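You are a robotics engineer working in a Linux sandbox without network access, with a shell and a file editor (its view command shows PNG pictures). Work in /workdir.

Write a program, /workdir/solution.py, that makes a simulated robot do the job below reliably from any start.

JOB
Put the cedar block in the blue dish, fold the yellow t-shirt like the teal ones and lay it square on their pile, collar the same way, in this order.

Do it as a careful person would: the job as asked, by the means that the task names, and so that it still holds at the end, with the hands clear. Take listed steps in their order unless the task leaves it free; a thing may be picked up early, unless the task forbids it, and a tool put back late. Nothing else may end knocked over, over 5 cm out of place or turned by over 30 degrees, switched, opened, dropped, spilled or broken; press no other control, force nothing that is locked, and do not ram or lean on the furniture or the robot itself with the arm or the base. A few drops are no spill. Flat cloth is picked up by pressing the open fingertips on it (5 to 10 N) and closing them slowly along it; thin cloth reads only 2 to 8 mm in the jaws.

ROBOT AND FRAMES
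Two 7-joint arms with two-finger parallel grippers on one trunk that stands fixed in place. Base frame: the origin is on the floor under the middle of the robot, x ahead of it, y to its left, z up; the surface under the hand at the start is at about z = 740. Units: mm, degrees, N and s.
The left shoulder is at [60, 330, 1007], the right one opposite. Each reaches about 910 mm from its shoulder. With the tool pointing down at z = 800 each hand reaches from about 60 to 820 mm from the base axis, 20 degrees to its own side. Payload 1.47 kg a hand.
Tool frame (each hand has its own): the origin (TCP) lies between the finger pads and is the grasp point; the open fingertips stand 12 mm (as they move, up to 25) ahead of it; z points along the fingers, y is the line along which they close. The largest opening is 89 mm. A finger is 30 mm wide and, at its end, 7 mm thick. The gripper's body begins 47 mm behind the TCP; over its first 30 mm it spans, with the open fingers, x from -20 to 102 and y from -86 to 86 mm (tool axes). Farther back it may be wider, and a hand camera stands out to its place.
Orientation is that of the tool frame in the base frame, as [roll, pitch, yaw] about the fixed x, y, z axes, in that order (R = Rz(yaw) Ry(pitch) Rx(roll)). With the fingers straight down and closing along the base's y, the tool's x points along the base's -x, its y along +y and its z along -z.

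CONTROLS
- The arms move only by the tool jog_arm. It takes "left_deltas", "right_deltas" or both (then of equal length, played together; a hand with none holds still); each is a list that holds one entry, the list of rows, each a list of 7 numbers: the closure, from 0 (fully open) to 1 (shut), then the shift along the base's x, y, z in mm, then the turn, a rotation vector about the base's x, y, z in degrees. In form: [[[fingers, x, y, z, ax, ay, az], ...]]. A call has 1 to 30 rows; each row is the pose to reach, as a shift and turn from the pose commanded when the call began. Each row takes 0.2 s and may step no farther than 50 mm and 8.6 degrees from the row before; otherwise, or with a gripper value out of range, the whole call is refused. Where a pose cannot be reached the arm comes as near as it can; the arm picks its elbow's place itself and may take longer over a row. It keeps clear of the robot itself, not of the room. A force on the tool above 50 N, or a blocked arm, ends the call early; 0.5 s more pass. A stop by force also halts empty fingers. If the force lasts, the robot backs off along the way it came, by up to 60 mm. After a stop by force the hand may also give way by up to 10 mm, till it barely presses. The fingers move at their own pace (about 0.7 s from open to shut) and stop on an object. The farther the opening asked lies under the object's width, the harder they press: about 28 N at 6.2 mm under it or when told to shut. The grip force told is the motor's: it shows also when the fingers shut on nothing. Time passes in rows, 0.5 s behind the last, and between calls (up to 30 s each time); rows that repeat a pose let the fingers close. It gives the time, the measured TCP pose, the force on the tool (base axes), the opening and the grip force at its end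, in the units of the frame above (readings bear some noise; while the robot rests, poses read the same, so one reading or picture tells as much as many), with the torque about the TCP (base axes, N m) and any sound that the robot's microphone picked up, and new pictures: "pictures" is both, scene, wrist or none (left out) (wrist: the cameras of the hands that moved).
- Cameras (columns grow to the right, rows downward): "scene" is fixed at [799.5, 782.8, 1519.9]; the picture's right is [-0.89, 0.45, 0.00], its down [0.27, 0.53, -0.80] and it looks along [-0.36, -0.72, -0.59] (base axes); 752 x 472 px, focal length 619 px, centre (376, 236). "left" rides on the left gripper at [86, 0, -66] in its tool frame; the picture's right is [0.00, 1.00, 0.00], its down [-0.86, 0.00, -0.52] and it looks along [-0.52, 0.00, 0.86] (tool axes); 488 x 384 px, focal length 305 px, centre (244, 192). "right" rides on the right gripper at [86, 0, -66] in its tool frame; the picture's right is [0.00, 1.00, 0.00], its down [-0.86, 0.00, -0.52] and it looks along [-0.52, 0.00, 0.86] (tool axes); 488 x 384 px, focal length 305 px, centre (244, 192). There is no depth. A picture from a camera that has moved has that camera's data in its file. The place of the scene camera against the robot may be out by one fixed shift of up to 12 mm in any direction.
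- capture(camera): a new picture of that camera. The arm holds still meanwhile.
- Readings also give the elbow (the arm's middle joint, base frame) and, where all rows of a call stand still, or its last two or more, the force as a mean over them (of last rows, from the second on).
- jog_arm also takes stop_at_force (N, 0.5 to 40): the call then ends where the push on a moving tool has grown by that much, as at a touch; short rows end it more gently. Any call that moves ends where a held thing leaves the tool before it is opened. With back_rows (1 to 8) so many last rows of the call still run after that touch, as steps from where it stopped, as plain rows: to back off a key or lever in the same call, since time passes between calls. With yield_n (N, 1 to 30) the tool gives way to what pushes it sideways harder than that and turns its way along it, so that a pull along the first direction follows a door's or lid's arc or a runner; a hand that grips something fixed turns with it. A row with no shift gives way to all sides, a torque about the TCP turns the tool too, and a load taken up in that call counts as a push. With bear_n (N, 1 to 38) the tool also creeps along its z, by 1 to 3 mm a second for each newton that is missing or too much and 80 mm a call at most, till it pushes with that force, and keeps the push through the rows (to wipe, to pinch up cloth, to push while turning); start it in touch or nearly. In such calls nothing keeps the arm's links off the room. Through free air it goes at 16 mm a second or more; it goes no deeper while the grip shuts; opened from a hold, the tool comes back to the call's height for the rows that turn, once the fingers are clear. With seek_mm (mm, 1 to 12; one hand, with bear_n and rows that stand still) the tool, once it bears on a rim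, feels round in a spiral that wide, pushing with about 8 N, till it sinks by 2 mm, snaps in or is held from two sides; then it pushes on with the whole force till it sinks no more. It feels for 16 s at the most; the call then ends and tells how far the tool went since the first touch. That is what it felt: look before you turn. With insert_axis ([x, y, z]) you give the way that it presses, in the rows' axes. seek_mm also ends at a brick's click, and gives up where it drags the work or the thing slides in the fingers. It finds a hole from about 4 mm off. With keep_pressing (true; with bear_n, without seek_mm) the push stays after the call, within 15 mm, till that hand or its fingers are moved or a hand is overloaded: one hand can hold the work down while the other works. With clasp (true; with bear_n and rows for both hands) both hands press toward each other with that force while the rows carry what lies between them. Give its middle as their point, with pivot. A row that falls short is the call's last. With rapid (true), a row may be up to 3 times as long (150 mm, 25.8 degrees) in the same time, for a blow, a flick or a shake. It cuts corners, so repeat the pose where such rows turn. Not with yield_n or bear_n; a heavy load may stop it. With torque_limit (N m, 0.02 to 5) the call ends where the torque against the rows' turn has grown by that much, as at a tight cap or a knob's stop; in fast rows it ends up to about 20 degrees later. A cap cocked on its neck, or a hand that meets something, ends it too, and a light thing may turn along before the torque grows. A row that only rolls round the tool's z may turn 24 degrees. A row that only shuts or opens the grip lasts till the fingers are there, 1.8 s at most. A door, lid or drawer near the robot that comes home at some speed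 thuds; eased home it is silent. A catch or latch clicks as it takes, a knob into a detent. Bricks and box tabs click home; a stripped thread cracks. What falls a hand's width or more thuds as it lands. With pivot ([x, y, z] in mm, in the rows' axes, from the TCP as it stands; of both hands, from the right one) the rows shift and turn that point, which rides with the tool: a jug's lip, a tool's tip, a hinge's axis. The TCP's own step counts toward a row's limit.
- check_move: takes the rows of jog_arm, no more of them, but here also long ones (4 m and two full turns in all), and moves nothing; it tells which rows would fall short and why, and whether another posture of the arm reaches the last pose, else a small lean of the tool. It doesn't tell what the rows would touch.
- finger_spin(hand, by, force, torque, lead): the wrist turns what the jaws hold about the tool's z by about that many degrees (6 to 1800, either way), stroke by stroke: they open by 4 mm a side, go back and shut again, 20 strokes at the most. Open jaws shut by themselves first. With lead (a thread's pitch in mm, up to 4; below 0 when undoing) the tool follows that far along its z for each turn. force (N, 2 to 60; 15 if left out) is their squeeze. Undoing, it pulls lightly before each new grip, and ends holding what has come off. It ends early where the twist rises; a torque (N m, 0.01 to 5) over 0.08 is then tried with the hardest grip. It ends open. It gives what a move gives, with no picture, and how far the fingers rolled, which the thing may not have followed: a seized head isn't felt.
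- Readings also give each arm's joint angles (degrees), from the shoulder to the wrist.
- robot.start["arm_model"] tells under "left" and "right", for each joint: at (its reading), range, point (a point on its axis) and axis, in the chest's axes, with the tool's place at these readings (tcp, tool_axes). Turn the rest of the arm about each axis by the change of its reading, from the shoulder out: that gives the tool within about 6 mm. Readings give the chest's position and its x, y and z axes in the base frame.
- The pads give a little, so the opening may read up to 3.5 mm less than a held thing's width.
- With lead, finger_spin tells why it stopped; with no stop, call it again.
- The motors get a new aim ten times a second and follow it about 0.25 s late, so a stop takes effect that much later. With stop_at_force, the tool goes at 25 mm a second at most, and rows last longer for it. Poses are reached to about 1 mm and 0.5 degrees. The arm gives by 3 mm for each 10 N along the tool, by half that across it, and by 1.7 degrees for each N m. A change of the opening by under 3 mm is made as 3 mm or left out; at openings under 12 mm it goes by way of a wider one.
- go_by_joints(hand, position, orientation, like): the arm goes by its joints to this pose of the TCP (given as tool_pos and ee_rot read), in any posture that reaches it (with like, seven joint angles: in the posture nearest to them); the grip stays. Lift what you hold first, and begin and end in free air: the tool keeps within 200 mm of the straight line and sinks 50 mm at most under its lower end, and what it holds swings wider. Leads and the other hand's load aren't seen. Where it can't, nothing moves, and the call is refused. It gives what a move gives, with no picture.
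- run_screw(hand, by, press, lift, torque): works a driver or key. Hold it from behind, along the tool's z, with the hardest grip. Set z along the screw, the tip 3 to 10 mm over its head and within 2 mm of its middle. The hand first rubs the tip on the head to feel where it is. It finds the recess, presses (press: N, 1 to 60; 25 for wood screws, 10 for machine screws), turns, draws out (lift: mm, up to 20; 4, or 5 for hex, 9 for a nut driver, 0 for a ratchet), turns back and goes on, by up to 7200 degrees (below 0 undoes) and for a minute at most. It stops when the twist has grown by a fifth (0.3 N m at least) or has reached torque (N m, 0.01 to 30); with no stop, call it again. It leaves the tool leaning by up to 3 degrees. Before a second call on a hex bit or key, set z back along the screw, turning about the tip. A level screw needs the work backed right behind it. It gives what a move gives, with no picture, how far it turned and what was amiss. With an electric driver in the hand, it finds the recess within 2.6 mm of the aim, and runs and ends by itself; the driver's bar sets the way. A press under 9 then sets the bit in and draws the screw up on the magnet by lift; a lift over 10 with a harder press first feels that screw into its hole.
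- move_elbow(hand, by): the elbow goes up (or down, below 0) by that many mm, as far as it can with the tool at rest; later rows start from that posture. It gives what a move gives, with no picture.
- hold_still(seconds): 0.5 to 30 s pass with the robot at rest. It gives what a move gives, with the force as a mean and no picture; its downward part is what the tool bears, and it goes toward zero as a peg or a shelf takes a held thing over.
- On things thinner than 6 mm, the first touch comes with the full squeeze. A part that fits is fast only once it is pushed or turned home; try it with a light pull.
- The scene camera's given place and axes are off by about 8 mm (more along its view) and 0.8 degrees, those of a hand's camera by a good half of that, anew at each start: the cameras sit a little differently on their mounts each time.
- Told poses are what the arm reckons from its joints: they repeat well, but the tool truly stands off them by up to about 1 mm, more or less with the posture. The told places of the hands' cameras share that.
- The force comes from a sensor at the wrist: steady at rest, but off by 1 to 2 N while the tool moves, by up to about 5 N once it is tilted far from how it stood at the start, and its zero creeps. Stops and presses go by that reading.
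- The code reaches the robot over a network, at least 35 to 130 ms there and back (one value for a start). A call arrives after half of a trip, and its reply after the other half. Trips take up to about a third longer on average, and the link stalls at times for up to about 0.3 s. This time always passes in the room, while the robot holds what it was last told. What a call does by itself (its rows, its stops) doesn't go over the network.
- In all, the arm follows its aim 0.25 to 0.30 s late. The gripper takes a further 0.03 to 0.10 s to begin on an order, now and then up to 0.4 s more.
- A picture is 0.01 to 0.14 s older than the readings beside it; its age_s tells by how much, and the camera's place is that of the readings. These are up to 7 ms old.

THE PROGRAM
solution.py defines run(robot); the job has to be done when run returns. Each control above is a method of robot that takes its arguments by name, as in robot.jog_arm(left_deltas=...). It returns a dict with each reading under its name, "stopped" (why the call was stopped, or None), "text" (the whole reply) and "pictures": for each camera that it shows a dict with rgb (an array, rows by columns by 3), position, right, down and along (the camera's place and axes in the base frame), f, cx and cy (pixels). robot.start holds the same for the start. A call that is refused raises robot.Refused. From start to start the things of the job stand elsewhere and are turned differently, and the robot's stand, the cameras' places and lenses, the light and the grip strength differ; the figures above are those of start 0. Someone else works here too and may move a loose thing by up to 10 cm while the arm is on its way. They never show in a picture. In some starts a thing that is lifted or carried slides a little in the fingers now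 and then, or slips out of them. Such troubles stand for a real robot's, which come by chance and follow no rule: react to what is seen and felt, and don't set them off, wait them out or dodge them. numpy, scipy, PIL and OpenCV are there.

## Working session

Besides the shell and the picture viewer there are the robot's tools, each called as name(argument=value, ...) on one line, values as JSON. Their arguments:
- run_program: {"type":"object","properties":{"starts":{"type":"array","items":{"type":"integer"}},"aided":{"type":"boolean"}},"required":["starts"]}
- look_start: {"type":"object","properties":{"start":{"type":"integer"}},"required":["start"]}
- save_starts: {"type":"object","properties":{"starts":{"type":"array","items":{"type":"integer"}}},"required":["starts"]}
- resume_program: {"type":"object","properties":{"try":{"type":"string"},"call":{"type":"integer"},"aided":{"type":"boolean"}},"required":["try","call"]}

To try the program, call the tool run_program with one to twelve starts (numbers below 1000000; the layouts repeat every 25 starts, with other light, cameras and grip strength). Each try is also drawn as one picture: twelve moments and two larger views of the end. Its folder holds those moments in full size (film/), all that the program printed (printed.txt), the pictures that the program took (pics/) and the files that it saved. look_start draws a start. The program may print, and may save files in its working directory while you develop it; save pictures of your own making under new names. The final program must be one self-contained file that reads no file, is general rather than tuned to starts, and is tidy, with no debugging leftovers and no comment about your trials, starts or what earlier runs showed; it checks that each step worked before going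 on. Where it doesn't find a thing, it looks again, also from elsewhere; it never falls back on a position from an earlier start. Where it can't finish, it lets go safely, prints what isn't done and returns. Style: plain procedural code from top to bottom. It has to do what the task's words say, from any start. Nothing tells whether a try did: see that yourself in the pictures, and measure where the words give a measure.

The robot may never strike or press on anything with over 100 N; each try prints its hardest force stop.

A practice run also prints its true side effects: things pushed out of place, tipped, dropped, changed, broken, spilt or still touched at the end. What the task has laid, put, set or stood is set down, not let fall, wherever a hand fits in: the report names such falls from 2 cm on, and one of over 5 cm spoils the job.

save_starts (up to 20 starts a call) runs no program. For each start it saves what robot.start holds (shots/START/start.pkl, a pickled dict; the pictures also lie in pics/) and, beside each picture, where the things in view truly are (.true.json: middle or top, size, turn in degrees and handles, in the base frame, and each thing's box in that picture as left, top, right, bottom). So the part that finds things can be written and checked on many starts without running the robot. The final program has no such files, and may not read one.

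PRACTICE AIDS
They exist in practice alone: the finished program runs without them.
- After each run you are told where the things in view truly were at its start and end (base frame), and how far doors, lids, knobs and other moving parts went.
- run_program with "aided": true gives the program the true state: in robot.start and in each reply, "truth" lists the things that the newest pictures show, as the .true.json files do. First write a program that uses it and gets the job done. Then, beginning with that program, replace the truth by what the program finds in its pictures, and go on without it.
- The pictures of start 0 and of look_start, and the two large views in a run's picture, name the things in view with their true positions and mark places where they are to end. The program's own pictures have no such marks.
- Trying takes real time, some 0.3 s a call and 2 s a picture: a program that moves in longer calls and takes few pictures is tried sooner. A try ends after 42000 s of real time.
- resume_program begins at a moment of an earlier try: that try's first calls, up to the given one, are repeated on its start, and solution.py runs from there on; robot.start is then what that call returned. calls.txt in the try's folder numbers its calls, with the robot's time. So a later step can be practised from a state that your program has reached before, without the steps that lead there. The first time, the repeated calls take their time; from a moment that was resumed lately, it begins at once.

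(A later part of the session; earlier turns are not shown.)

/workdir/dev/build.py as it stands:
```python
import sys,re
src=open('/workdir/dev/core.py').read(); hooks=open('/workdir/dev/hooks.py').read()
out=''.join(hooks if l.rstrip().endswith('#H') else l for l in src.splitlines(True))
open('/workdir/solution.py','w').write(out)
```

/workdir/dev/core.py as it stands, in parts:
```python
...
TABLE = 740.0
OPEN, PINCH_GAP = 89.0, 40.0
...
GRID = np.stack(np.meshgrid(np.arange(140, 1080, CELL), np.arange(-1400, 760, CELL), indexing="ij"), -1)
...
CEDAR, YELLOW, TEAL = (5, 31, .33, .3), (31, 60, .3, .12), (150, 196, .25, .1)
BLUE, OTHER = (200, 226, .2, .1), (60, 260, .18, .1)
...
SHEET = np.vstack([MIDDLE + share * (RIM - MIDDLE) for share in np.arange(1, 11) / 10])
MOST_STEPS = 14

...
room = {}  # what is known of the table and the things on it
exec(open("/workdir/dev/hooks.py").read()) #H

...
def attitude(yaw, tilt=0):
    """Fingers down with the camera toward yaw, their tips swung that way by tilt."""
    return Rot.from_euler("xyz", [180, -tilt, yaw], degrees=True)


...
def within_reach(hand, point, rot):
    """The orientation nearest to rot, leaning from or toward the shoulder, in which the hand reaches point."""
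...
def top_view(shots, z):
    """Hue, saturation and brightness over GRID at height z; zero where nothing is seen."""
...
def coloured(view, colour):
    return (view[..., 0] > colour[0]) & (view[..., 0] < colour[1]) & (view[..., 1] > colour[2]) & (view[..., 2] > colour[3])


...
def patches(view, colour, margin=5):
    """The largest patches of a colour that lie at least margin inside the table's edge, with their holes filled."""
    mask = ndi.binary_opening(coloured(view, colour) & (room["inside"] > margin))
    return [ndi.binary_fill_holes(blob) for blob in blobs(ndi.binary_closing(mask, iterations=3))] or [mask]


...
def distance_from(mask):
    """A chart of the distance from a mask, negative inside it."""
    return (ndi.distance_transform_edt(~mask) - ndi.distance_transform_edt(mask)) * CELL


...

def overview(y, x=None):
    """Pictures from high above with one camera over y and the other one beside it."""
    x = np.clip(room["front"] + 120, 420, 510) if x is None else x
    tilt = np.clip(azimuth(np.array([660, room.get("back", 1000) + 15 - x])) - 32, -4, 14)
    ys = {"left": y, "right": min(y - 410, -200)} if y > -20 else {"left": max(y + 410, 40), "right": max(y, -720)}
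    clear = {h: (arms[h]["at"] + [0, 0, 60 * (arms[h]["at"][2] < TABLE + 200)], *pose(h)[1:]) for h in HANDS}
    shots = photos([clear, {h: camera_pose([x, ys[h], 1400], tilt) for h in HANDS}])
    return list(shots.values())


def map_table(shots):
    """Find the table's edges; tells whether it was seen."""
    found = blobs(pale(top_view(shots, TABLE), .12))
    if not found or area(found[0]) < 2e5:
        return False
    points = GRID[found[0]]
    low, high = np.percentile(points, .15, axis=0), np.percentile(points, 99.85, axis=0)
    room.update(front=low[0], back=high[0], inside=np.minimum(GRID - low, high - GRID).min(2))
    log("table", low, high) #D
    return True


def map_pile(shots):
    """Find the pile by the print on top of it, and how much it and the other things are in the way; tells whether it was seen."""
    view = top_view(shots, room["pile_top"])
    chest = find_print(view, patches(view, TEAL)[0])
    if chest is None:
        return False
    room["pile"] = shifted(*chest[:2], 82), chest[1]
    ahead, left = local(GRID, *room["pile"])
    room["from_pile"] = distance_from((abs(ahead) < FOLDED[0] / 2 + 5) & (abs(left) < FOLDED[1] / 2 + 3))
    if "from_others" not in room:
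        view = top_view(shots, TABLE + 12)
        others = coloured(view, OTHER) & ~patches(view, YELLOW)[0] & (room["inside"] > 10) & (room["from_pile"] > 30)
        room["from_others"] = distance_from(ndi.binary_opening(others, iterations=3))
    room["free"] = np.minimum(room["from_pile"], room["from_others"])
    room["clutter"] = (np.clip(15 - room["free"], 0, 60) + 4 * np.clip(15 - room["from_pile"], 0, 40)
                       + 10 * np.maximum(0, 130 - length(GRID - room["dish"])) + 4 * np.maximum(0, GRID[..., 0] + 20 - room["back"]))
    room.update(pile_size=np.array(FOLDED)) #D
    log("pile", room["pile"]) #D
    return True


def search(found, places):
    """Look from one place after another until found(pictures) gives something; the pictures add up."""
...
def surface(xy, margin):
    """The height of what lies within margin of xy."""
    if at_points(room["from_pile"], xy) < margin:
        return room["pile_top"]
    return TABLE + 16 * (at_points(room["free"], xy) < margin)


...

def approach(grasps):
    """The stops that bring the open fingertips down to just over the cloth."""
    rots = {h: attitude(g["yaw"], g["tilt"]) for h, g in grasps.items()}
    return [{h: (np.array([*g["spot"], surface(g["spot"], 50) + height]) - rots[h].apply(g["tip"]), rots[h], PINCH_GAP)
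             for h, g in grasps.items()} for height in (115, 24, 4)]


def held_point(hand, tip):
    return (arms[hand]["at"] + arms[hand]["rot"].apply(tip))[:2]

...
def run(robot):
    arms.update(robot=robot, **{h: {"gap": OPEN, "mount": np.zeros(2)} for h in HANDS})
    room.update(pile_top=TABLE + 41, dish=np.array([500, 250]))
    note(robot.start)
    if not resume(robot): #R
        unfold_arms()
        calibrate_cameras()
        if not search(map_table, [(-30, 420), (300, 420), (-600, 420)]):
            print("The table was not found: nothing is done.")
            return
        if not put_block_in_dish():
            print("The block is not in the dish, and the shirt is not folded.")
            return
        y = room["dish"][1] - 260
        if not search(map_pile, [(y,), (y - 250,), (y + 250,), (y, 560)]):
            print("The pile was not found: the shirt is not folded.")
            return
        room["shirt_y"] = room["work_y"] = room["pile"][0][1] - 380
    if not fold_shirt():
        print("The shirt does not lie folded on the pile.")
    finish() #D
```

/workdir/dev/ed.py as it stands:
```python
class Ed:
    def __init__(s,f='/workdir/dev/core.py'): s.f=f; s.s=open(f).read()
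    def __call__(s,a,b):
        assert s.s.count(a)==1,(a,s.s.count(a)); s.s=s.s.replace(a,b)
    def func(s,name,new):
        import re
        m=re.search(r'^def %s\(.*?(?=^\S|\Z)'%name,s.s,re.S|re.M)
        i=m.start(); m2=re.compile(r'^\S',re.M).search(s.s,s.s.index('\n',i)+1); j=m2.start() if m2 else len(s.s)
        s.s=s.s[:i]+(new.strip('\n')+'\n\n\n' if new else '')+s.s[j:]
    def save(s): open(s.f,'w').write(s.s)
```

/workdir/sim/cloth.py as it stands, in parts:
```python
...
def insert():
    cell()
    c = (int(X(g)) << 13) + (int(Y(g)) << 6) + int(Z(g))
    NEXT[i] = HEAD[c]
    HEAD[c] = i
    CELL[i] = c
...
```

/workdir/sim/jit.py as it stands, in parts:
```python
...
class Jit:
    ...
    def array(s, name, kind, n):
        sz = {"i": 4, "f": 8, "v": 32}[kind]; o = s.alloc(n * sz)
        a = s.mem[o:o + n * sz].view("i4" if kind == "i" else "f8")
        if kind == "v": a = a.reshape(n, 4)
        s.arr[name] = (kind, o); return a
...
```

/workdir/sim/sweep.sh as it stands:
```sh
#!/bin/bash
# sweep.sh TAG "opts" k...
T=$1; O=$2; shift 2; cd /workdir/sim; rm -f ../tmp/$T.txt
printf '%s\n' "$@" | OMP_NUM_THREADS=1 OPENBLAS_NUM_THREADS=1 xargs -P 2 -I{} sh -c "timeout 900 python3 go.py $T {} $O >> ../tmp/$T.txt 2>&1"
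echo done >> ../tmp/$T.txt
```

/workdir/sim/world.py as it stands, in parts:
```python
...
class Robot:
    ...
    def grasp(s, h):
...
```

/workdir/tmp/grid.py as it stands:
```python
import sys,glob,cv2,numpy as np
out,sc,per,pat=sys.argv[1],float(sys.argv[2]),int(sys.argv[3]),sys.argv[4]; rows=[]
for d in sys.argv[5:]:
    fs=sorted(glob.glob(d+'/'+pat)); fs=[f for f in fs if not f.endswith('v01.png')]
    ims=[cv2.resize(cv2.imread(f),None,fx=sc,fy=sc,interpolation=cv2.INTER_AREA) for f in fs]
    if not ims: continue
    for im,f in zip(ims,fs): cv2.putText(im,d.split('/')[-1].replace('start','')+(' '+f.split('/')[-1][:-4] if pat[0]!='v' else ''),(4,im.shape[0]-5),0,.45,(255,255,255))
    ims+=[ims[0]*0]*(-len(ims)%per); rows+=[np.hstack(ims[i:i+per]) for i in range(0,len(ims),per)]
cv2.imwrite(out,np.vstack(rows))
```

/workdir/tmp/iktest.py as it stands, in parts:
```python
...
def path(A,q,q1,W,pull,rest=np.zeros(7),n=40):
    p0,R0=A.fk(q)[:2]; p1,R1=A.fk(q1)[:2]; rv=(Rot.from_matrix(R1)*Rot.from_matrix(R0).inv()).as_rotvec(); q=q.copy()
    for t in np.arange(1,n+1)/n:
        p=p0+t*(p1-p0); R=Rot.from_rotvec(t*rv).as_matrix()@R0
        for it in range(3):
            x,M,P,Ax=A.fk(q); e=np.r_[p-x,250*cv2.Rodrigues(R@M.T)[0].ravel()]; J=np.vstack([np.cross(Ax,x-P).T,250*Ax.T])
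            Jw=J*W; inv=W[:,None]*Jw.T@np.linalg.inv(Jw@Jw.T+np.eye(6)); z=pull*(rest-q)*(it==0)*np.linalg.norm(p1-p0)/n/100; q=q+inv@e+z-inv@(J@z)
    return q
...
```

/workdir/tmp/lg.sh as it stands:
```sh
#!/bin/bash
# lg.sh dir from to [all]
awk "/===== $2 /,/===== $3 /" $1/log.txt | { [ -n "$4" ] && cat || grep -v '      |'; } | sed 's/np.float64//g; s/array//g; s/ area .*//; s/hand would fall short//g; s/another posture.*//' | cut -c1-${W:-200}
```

View /workdir/tmp/a.png

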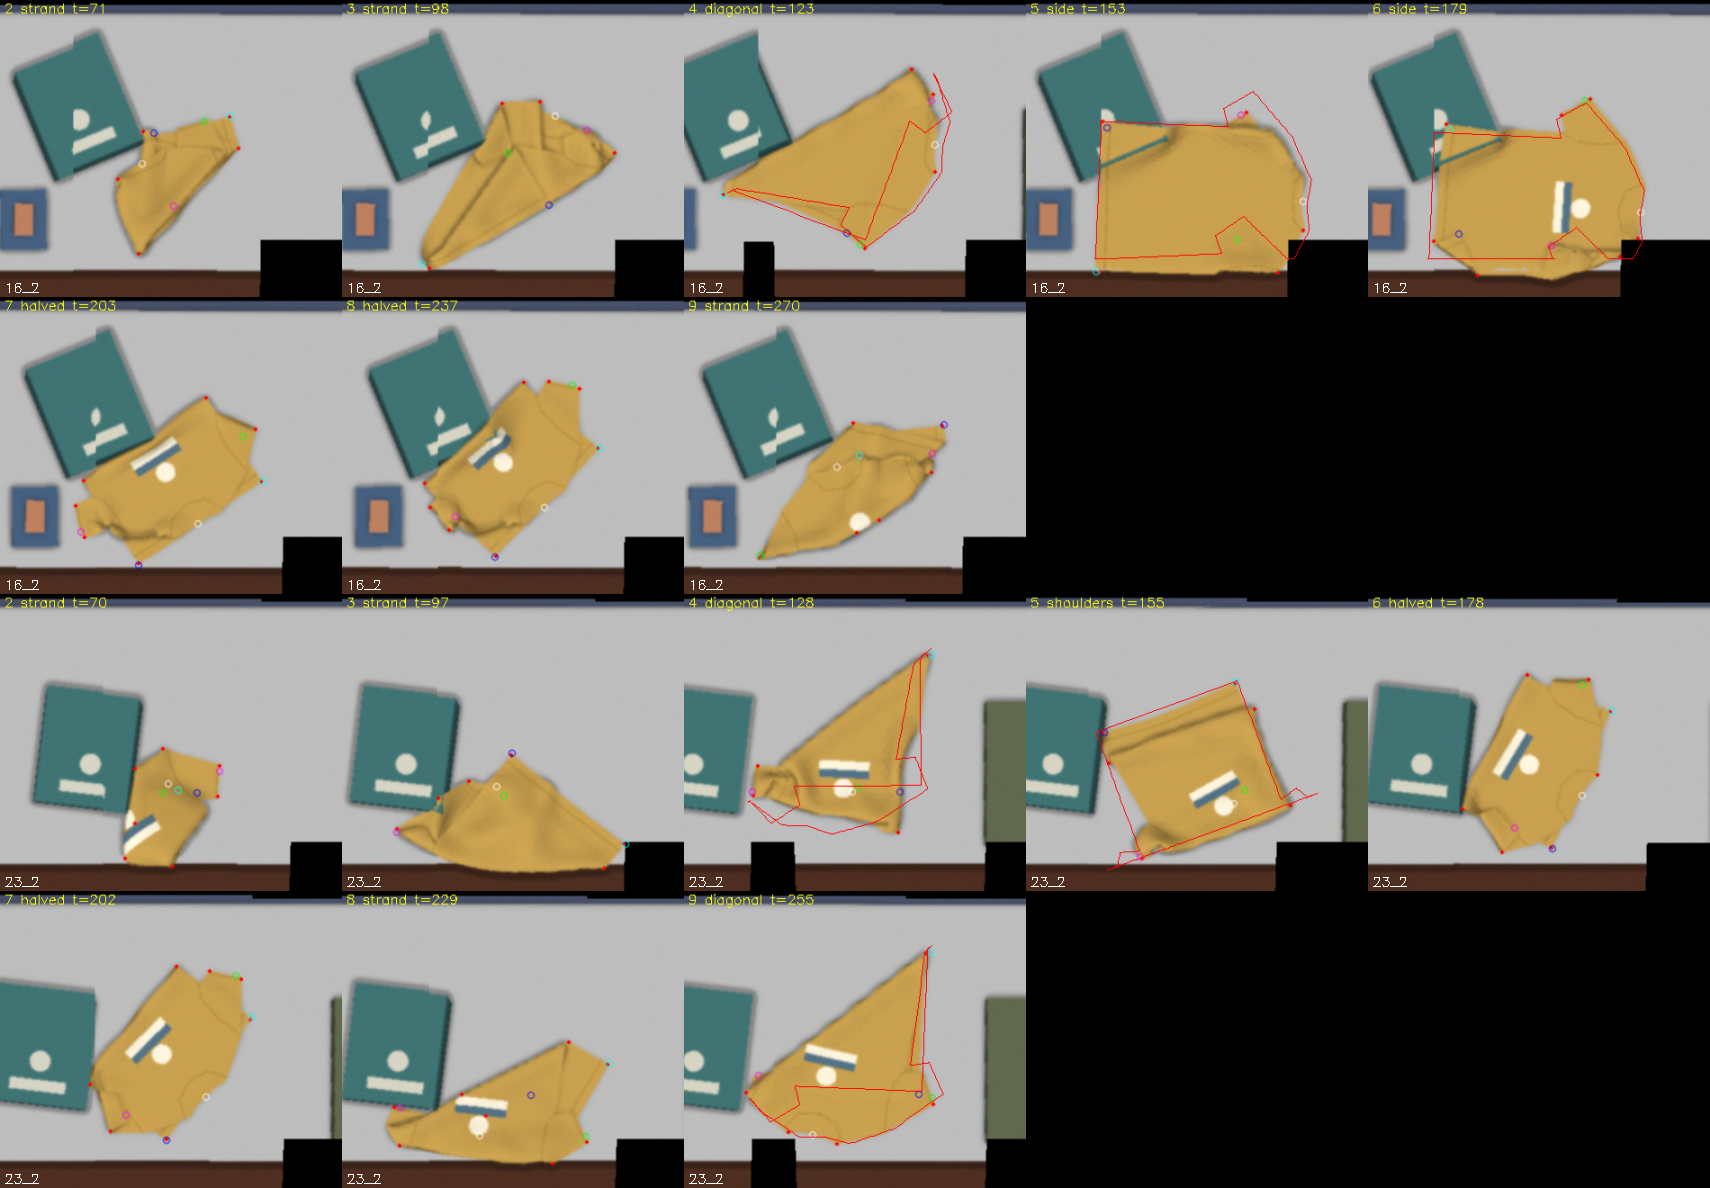

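```bash
cd /workdir; W=250 tmp/lg.sh tmp/F/23_2 6 8
```

```text
178.7 ===== 6 ['heap', 'strand', 'strand', 'diagonal', 'shoulders', 'halved']
178.7 print [ 668. -243.] -121.3 sun 50 0 band [ 19. 112.] 2144 1420
178.7 chest [1. 1. 1.]
178.7 halved 234.51 {1: (0.0044444444444444444), -1: (0.008888888888888889)}
178.7 waist [ 683. -218.] {1: (167.40863950576065), -1: (162.53679713237844)}
185.3 check 3 every row is in reach
185.3 halved cost 122 drop 243 [([ 243., -143.]), ([243., 147.])] ((72.49374742307285), ([ 700., -280.]), 50, -1, (314.6666666666667))
185.3 check 10 every row is in reach
185.3 pinch {'left': (([ 561., -144.]), -33, (0.)), 'right': (([ 809., -294.]), -32, (12.))}
191.2 plan 72.49 [ 700. -280.] 50 -1 314.67
202.9 print [584. -35.] -6.8 sun 51 0 band [ 25. 120.] 3036 1604
202.9 pile (([665.34026653, -44.32067527]), (-6.776049874120417))
202.9 ===== 7 ['heap', 'strand', 'strand', 'diagonal', 'shoulders', 'halved', 'halved']
202.9 print [ 693. -279.] -134.8 sun 51 0 band [ 20. 109.] 2128 1408
202.9 chest [1. 1. 1.]
202.9 halved 237.47 {1: (0.0), -1: (0.017777777777777778)}
209.5 pinch {'right': (([ 503., -215.]), -36, (0.))}
214.3 plan 0.31 [480. -60.] -80 1 645.0
229.7 print [584. -35.] -6.7 sun 51 0 band [ 25. 120.] 3024 1600
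229.7 pile (([665.6234966 , -44.51646421]), (-6.725866352472963))
229.7 ===== 8 ['heap', 'strand', 'strand', 'diagonal', 'shoulders', 'halved', 'halved', 'strand']
```

```bash
cd /workdir; cat > tmp/e.py <<'E'
import sys; sys.path.insert(0,'/workdir/dev')
from ed import Ed
e=Ed()
e('''def overview(y, x=None):
    """Pictures from high above with one camera over y and the other one beside it."""''','''def overview(y, x=None, apart=410):
    """Pictures from high above with one camera over y and the other one beside it."""''')
e('''    ys = {"left": y, "right": min(y - 410, -200)} if y > -20 else {"left": max(y + 410, 40), "right": max(y, -720)}''',
  '''    ys = {"left": y, "right": min(y - apart, -200)} if y > -20 else {"left": max(y + apart, 40), "right": max(y, -720)}''')
e('''search(map_table, [(-30, 420), (300, 420), (-600, 420)])''','''search(map_table, [(200, 420, 850), (-30, 420), (400, 420)])''')
e('''    room.update(front=low[0], back=high[0], inside=np.minimum(GRID - low, high - GRID).min(2))
''','''    room.update(front=low[0], back=high[0], inside=np.minimum(GRID - low, high - GRID).min(2), others=np.zeros(GRID.shape[:2], bool))
''')
e('''    if "from_others" not in room:
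        view = top_view(shots, TABLE + 12)
        others = coloured(view, OTHER) & ~patches(view, YELLOW)[0] & (room["inside"] > 10) & (room["from_pile"] > 30)
        room["from_others"] = distance_from(ndi.binary_opening(others, iterations=3))
    room["free"] = np.minimum(room["from_pile"], room["from_others"])
''','''    view = top_view(shots, TABLE + 12)
    in_sight = (view[..., 2] > 0) & (distance_from(patches(view, YELLOW)[0]) > 20)
    room["others"][in_sight] = (coloured(view, OTHER) & (room["inside"] > 10) & (room["from_pile"] > 30))[in_sight]
    room["free"] = np.minimum(room["from_pile"], distance_from(ndi.binary_opening(room["others"], iterations=3)))
''')
e.func('approach','''
def approach(grasps):
    """The stops that bring the open fingertips down to just over the cloth."""
    def over(hand, grasp, height):
        rot = attitude(grasp["yaw"], grasp["tilt"])
        place = np.array([*grasp["spot"], surface(grasp["spot"], 50) + height]) - rot.apply(grasp["tip"])
        return place, within_reach(hand, place, rot) if height > 50 else rot, PINCH_GAP
    return [{h: over(h, g, height) for h, g in grasps.items()} for height in (115, 24, 4)]
''')
e.save()
E
python3 tmp/e.py; sed -i 's/MOST_STEPS = 14/MOST_STEPS = 14/' dev/core.py; grep -n "from_others" -r dev/core.py dev/hooks.py tmp/*.py sim/*.py | head; sim/sweep.sh G "MOST_STEPS=9" 4:2 12:2 16:2 23:2 ; cut -c1-400 tmp/G.txt; grep -h " table " tmp/G/*/log.txt
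```

```text
tmp/e.py:13:e('''    if "from_others" not in room:
tmp/e.py:16:        room["from_others"] = distance_from(ndi.binary_opening(others, iterations=3))
tmp/e.py:17:    room["free"] = np.minimum(room["from_pile"], room["from_others"])
tmp/e3.py:53:    if "from_others" not in room:
tmp/e3.py:56:        room["from_others"] = distance_from(ndi.binary_opening(others, iterations=3))
tmp/e3.py:57:    room["free"] = np.minimum(room["from_pile"], room["from_others"])
The shirt does not lie folded on the pile.
4:2 t 300 active 97 real 97 9 ['heap', 'lost', 'strand', 'strand', 'strand', 'diagonal', 'strand', 'diagonal', 'strand']  [] ('TRUE', [-450, -115, -431, 64, 741, 766], [-307, -390], [-341, -218]) []
The shirt does not lie folded on the pile.
12:2 t 296 active 110 real 105 9 ['heap', 'lost', 'strand', 'diagonal', 'shoulders', 'strand', 'diagonal', 'shoulders', 'halved']  [] ('TRUE', [-273, 65, -475, -71, 740, 778], [-3, -236], [-166, -304]) []
The shirt does not lie folded on the pile.
16:2 t 287 active 89 real 94 9 ['heap', 'lost', 'strand', 'diagonal', 'strand', 'diagonal', 'side', 'side', 'halved']  [] ('TRUE', [-344, -20, -324, 82, 741, 793], [-301, -141], [-138, -84]) []
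The shirt does not lie folded on the pile.
23:2 t 296 active 109 real 99 10 ['heap', 'strand', 'strand', 'diagonal', 'shoulders', 'shoulders', 'halved', 'piled', 'strand']  ['on pile off [-17.  29.   9.   1.] out [11. 12. 11.  4.] 0.99 [-83.   9.   3.]'] ('TRUE', [-242, -35, -334, -14, 740, 809], [-133, -192], [-123, -198]) ['hands close']
done
 15.4 table [ 360. -630.] [934. 458.]
 15.4 table [ 256. -614.] [830. 124.]
 13.4 table [  256. -1208.] [832. 126.]
 15.4 table [ 220. -604.] [794. 598.]
 15.4 table [ 344. -620.] [922. 306.]
 13.4 table [  346. -1090.] [918. 304.]
 15.4 table [ 412. -642.] [962. 352.]
 15.4 table [ 364. -624.] [940. 460.]
 15.4 table [ 402. -628.] [972. 620.]
 15.4 table [ 416. -636.] [968. 404.]
 13.4 table [ 420.    -992.101] [994. 406.]
 15.4 table [ 360. -628.] [932. 650.]
 15.4 table [ 310. -626.] [886. 510.]
 15.4 table [ 316. -620.] [890. 220.]
 13.4 table [  316. -1184.] [890. 210.]
 15.4 table [ 254. -610.] [830. 604.]
 15.4 table [ 320. -624.] [894. 660.]
 15.4 table [ 290. -616.] [868. 446.]
```

```bash
cd /workdir; sed -i 's/^MOST_STEPS = 14/MOST_STEPS = 13/' dev/core.py; python3 dev/build.py; cp dev/core.py dev/core_r13.py; rm -rf tmp/G tmp/H; (nohup sim/sweep.sh H "MOST_STEPS=20" $(for k in $(seq 0 24); do echo $k:0; done) >/dev/null 2>&1 &)
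```

```text
(no output)
```

run_program(starts=[0,11,23,16,5,4], aided=true)

```text
start 0: the program ran to its end; ended at 495 s after 187 calls; force stops 0; side effects: none; picture: runs/013_start0/film.png
truly, at the start (base frame, mm): cedar block middle [618.0, 11.0, 791.0], turned -66.0 degrees; blue dish top [479.0, 289.0, 744.0], turned 80.0 degrees; yellow t-shirt middle [624.0, -431.0, 775.0], its own corners (two of the hem, then the upper outer ends) [[647.0, -354.0, 742.0], [647.0, -432.0, 741.0], [524.0, -423.0, 741.0], [709.0, -390.0, 743.0]], the middle of its top edge [551.0, -508.0, 742.0], 17% lying open; blue dish middle [479.0, 289.0, 749.0], turned 170.0 degrees
truly, at the end (base frame, mm): cedar block middle [481.0, 291.0, 754.0], turned -11.0 degrees; blue dish top [479.0, 289.0, 744.0], turned 80.0 degrees; yellow t-shirt middle [493.0, -265.0, 749.0], its own corners (two of the hem, then the upper outer ends) [[614.0, -105.0, 742.0], [578.0, -420.0, 742.0], [537.0, -355.0, 750.0], [546.0, -92.0, 786.0]], the middle of its top edge [611.0, -275.0, 746.0], 45% lying open; folded teal t-shirt middle [609.0, 2.0, 771.0], turned -81.0 degrees; folded teal t-shirt middle [621.0, 16.0, 750.0], turned -78.0 degrees; folded green shorts middle [549.0, -778.0, 748.0], turned -91.0 degrees; blue dish middle [479.0, 289.0, 749.0], turned 170.0 degrees
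The shirt does not lie folded on the pile.

start 11: the program ran to its end; ended at 287 s after 117 calls; force stops 0; side effects: none; picture: runs/013_start11/film.png
truly, at the start (base frame, mm): cedar block middle [602.0, 85.0, 791.0], turned -72.0 degrees; blue dish top [517.0, 384.0, 744.0], turned 84.0 degrees; yellow t-shirt middle [826.0, -330.0, 775.0], its own corners (two of the hem, then the upper outer ends) [[835.0, -250.0, 742.0], [849.0, -327.0, 741.0], [726.0, -340.0, 741.0], [902.0, -274.0, 743.0]], the middle of its top edge [768.0, -419.0, 742.0], 17% lying open; folded teal t-shirt middle [597.0, 81.0, 771.0], turned -82.0 degrees; folded teal t-shirt middle [609.0, 92.0, 750.0], turned -85.0 degrees; blue dish middle [517.0, 384.0, 749.0], turned 174.0 degrees
truly, at the end (base frame, mm): cedar block middle [518.0, 387.0, 754.0], turned -6.0 degrees; blue dish top [517.0, 384.0, 744.0], turned 84.0 degrees; yellow t-shirt middle [584.0, 88.0, 795.0], its own corners (two of the hem, then the upper outer ends) [[707.0, 164.0, 786.0], [672.0, 63.0, 783.0], [582.0, 85.0, 782.0], [597.0, 66.0, 806.0]], the middle of its top edge [701.0, 100.0, 788.0], 28% lying open; folded green shorts middle [599.0, -678.0, 748.0], turned -91.0 degrees; folded teal t-shirt middle [597.0, 81.0, 771.0], turned -82.0 degrees; folded teal t-shirt middle [609.0, 92.0, 750.0], turned -85.0 degrees

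start 23: the program ran to its end; ended at 465 s after 178 calls; force stops 0; side effects: none; picture: runs/013_start23/film.png
truly, at the start (base frame, mm): cedar block middle [671.0, -43.0, 791.0], turned -87.0 degrees; blue dish top [731.0, 240.0, 744.0], turned 82.0 degrees; yellow t-shirt middle [814.0, -493.0, 775.0], its own corners (two of the hem, then the upper outer ends) [[806.0, -413.0, 742.0], [835.0, -485.0, 741.0], [718.0, -524.0, 741.0], [877.0, -422.0, 743.0]], the middle of its top edge [776.0, -592.0, 742.0], 17% lying open
truly, at the end (base frame, mm): cedar block middle [741.0, 240.0, 754.0], turned -8.0 degrees; blue dish top [731.0, 240.0, 744.0], turned 82.0 degrees; yellow t-shirt middle [719.0, -132.0, 767.0], its own corners (two of the hem, then the upper outer ends) [[779.0, 111.0, 741.0], [541.0, 4.0, 742.0], [588.0, -351.0, 746.0], [667.0, -157.0, 791.0]], the middle of its top edge [860.0, -324.0, 747.0], 63% lying open; blue dish middle [731.0, 240.0, 749.0], turned 172.0 degrees; folded teal t-shirt middle [665.0, -45.0, 771.0], turned -98.0 degrees; folded teal t-shirt middle [675.0, -49.0, 750.0], turned -101.0 degrees
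The shirt does not lie folded on the pile.

start 16: the program ran to its end; ended at 460 s after 184 calls; force stops 0; side effects: none; picture: runs/013_start16/film.png
truly, at the start (base frame, mm): cedar block middle [700.0, -138.0, 791.0], turned -56.0 degrees; blue dish top [458.0, -20.0, 744.0], turned 91.0 degrees; yellow t-shirt middle [673.0, -662.0, 775.0], its own corners (two of the hem, then the upper outer ends) [[679.0, -581.0, 742.0], [696.0, -658.0, 741.0], [574.0, -677.0, 741.0], [747.0, -603.0, 743.0]], the middle of its top edge [620.0, -754.0, 742.0], 17% lying open; blue dish middle [458.0, -20.0, 749.0], turned -179.0 degrees; folded teal t-shirt middle [697.0, -143.0, 771.0], turned -67.0 degrees; folded teal t-shirt middle [704.0, -133.0, 750.0], turned -70.0 degrees
truly, at the end (base frame, mm): cedar block middle [458.0, -19.0, 754.0], turned 1.0 degrees; blue dish top [458.0, -20.0, 744.0], turned 91.0 degrees; yellow t-shirt middle [559.0, -326.0, 754.0], its own corners (two of the hem, then the upper outer ends) [[406.0, -565.0, 748.0], [629.0, -543.0, 745.0], [749.0, -238.0, 771.0], [498.0, -185.0, 754.0]], the middle of its top edge [568.0, -146.0, 773.0], 77% lying open; blue dish middle [458.0, -20.0, 749.0], turned -179.0 degrees; folded teal t-shirt middle [697.0, -143.0, 771.0], turned -67.0 degrees; folded teal t-shirt middle [704.0, -133.0, 750.0], turned -70.0 degrees; folded green shorts middle [548.0, -978.0, 748.0], turned -91.0 degrees
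The shirt does not lie folded on the pile.

start 5: the program ran to its end; ended at 392 s after 150 calls; force stops 0; side effects: none; picture: runs/013_start5/film.png
truly, at the start (base frame, mm): cedar block middle [483.0, 155.0, 791.0], turned -101.0 degrees; blue dish top [425.0, 377.0, 744.0], turned 79.0 degrees; yellow t-shirt middle [591.0, -368.0, 775.0], its own corners (two of the hem, then the upper outer ends) [[616.0, -292.0, 742.0], [614.0, -370.0, 741.0], [491.0, -357.0, 741.0], [677.0, -329.0, 743.0]], the middle of its top edge [515.0, -443.0, 742.0], 17% lying open; folded teal t-shirt middle [477.0, 155.0, 771.0], turned -112.0 degrees; folded teal t-shirt middle [487.0, 158.0, 750.0], turned -114.0 degrees; blue dish middle [425.0, 377.0, 749.0], turned 169.0 degrees
truly, at the end (base frame, mm): cedar block middle [431.0, 376.0, 754.0], turned 168.0 degrees; blue dish top [425.0, 377.0, 744.0], turned 79.0 degrees; yellow t-shirt middle [474.0, 159.0, 796.0], its own corners (two of the hem, then the upper outer ends) [[601.0, 155.0, 783.0], [560.0, 96.0, 783.0], [485.0, 152.0, 782.0], [480.0, 132.0, 810.0]], the middle of its top edge [584.0, 119.0, 790.0], 25% lying open; folded green shorts middle [449.0, -678.0, 748.0], turned -91.0 degrees; folded teal t-shirt middle [477.0, 155.0, 771.0], turned -112.0 degrees; folded teal t-shirt middle [487.0, 158.0, 750.0], turned -114.0 degrees; blue dish middle [425.0, 377.0, 749.0], turned 169.0 degrees

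start 4: the program ran to its end; ended at 495 s after 185 calls; force stops 0; side effects: none; picture: runs/013_start4/film.png
truly, at the start (base frame, mm): cedar block middle [580.0, -235.0, 791.0], turned -47.0 degrees; blue dish top [538.0, 18.0, 744.0], turned 113.0 degrees; yellow t-shirt middle [674.0, -701.0, 775.0], its own corners (two of the hem, then the upper outer ends) [[680.0, -620.0, 742.0], [697.0, -697.0, 741.0], [575.0, -715.0, 741.0], [748.0, -642.0, 743.0]], the middle of its top edge [620.0, -792.0, 742.0], 17% lying open; blue dish middle [538.0, 18.0, 749.0], turned -157.0 degrees; folded teal t-shirt middle [577.0, -240.0, 771.0], turned -57.0 degrees; folded teal t-shirt middle [582.0, -231.0, 750.0], turned -60.0 degrees
truly, at the end (base frame, mm): cedar block middle [539.0, 17.0, 754.0], turned 23.0 degrees; blue dish top [538.0, 18.0, 744.0], turned 113.0 degrees; yellow t-shirt middle [655.0, -357.0, 756.0], its own corners (two of the hem, then the upper outer ends) [[763.0, -91.0, 744.0], [491.0, -165.0, 793.0], [465.0, -542.0, 748.0], [591.0, -368.0, 741.0]], the middle of its top edge [729.0, -557.0, 744.0], 65% lying open; folded teal t-shirt middle [577.0, -240.0, 771.0], turned -57.0 degrees; folded teal t-shirt middle [582.0, -231.0, 750.0], turned -60.0 degrees; blue dish middle [538.0, 18.0, 749.0], turned -157.0 degrees
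The shirt does not lie folded on the pile.
```

```bash
cd /workdir; cat tmp/sum.py; python3 tmp/sum.py 013 | cut -c1-300; python3 tmp/sum.py H | cut -c1-250; python3 tmp/grid.py tmp/a.png 0.72 7 'v[01]*.png' runs/013_start0 runs/013_start11 runs/013_start5;  python3 tmp/grid.py tmp/b.png 0.72 7 'v[01]*.png' runs/013_start23 runs/013_start16 runs/013_start4
```

```text
import sys,glob,re,ast,os
tot=[]
for d in sorted(glob.glob('/workdir/tmp/%s/*_*'%sys.argv[1])+glob.glob('/workdir/runs/%s_*'%sys.argv[1]),key=lambda d:[int(x) for x in re.findall(r'\d+',d.split('/')[-1])]):
    L=open(d+'/log.txt').read().splitlines(); st=[l for l in L if '=====' in l and "['" in l]
    if not st: continue
    steps=ast.literal_eval(re.search(r"\['.*?'\]",st[-1]).group(0)); ok=[l for l in L if 'on pile' in l]
    print(d.split('/')[-1].ljust(5),len(steps),' '.join(dict(heap='',strand='s',diagonal='D',side='S',flat='H',hem='H',shoulders='T',halved='F',piled='P',lost='x')[s] for s in steps),'|',[o[14:] for o in ok], sorted({l.split('!! ')[1].split(':')[0] for l in L if '!!' in l}))
013_start0 13  s s D s D H F P s D S S | ['off [  8.  13.  -0. -18.] out [10.  4.  2.  2.] 1.0 [-70.  -4.   1.]'] []
013_start4 13  s s D s D s s D s D s D | [] []
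013_start5 11  s s D T s D T T H F | ['off [  4.   1.   3. -15.] out [7. 7. 6. 3.] 1.0 [-74.   5.  -2.]'] []
013_start11 7  s s D S H F | ['off [ 6.  7.  2. -9.] out [12.  1.  8.  3.] 1.0 [-79.  -4.  -3.]'] []
013_start16 13  s s D s D T S S F s D S | [] []
013_start23 13  s s D T T s D s D x s D | [] []
0_0   13  s s D S s D H s D S S F | ['off [-5. 15.  4.  0.] out [5. 8. 6. 3.] 1.0 [-69.  -0.  -0.]'] []
1_0   20  s s s D H s D H F F s s D s D S F P s | ['off [-0. 10. -8.  9.] out [24.  1. 20.  2.] 0.99 [-63. -10.   7.]'] []
2_0   20  s s D T F P s s s D T H F P s D S S H | ['off [-19.  14.  14.   4.] out [ 9.  2. 11.  3.] 1.0 [-87.   3.  -3.]', 'off [-7. 35.  9.  4.] out [ 4. 28.  6.  4.] 0.99 [-74.   7.  -2.]'] []
3_0   20  s s D T H F P s s D H T T T F F s D H | ['off [-16.   7.  10.   4.] out [3. 2. 3. 1.] 1.0 [-86.  -4.  -1.]'] []
4_0   20  x s s D s D S S S T s D s D S s D S S | [] []
5_0   20  s s D T T T H s D S F F s s D T T T S | [] ['hands close', 'left falls short', 'right near wall']
6_0   6  s s D S F | ['off [-10.  12.  10.   0.] out [5. 1. 9. 7.] 1.0 [-75.   2.  -2.]'] []
7_0   20  s s D S s D s D s D T F F s D T T s D | [] []
8_0   20  s s s s D T s s D T s D S T F F s D S | [] []
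9_0   20  s s D s D S F F s D S s D T F P s s D | ['off [-22.  15.  12.   1.] out [10.  1.  7.  1.] 1.0 [-77.  -1.  -2.]'] []
10_0  12  s s D T F P s s D T F | ['off [-11.  14.   9.   4.] out [4. 3. 5. 3.] 1.0 [-84.  -4.  -1.]', 'off [-16.  13.  15.   2.] out [5. 5. 6. 3.] 1.0 [-87.   3.  -4.]'] []
11_0  2  s | [] []
12_0  20  s s s D s D S S H T s D s D S S F F s | [] []
13_0  20  s s D S F F s D T F F s D s D T T F P | ['off [-6. 11.  2.  7.] out [7. 4. 2. 1.] 1.0 [-75. -11.   2.]'] ['right near wall']
14_0  7  s s D H T F | ['off [-11.  13.   4.  -8.] out [1. 3. 4. 3.] 1.0 [-80.   1.  -1.]'] []
15_0  20  s s s D H s D H s D S H s D s D S T s | [] []
16_0  20  s s D H F F s D s D S S F s D S S S F | [] []
17_0  20  s s D S S H s D S S H T s D s D S T s | [] []
18_0  20  s s s D S F F s D S S F s s D T F F s | [] ['right near wall']
19_0  20  s s D T s D T s D T s D S s D T s D T | [] []
20_0  7  s s D S T F | ['off [-11.  15.  11.  -2.] out [ 8.  4. 10.  2.] 1.0 [-76.   4.  -3.]'] ['hands close']
21_0  20  s s D S T F F P s s D S T F F s D S F | ['off [-8. 22. -4.  1.] out [ 4.  3. 10.  3.] 0.98 [-78.  -0.   2.]'] ['right presses hard']
22_0  14  x s s D T s D S s D S S F | ['off [-12.  13.   6.  -0.] out [ 6.  3. 10.  1.] 1.0 [-80.   1.  -1.]'] []
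23_0  20  s s D S T T s D s D S T F P s s s s D | ['off [-19.   5.  14.   5.] out [ 9.  1. 10.  4.] 1.0 [-87.  -5.   4.]'] []
24_0  6  s s D H F | ['off [-16.  13.  10.   2.] out [7. 4. 7. 4.] 1.0 [-84.   4.  -2.]'] ['hands close']
```

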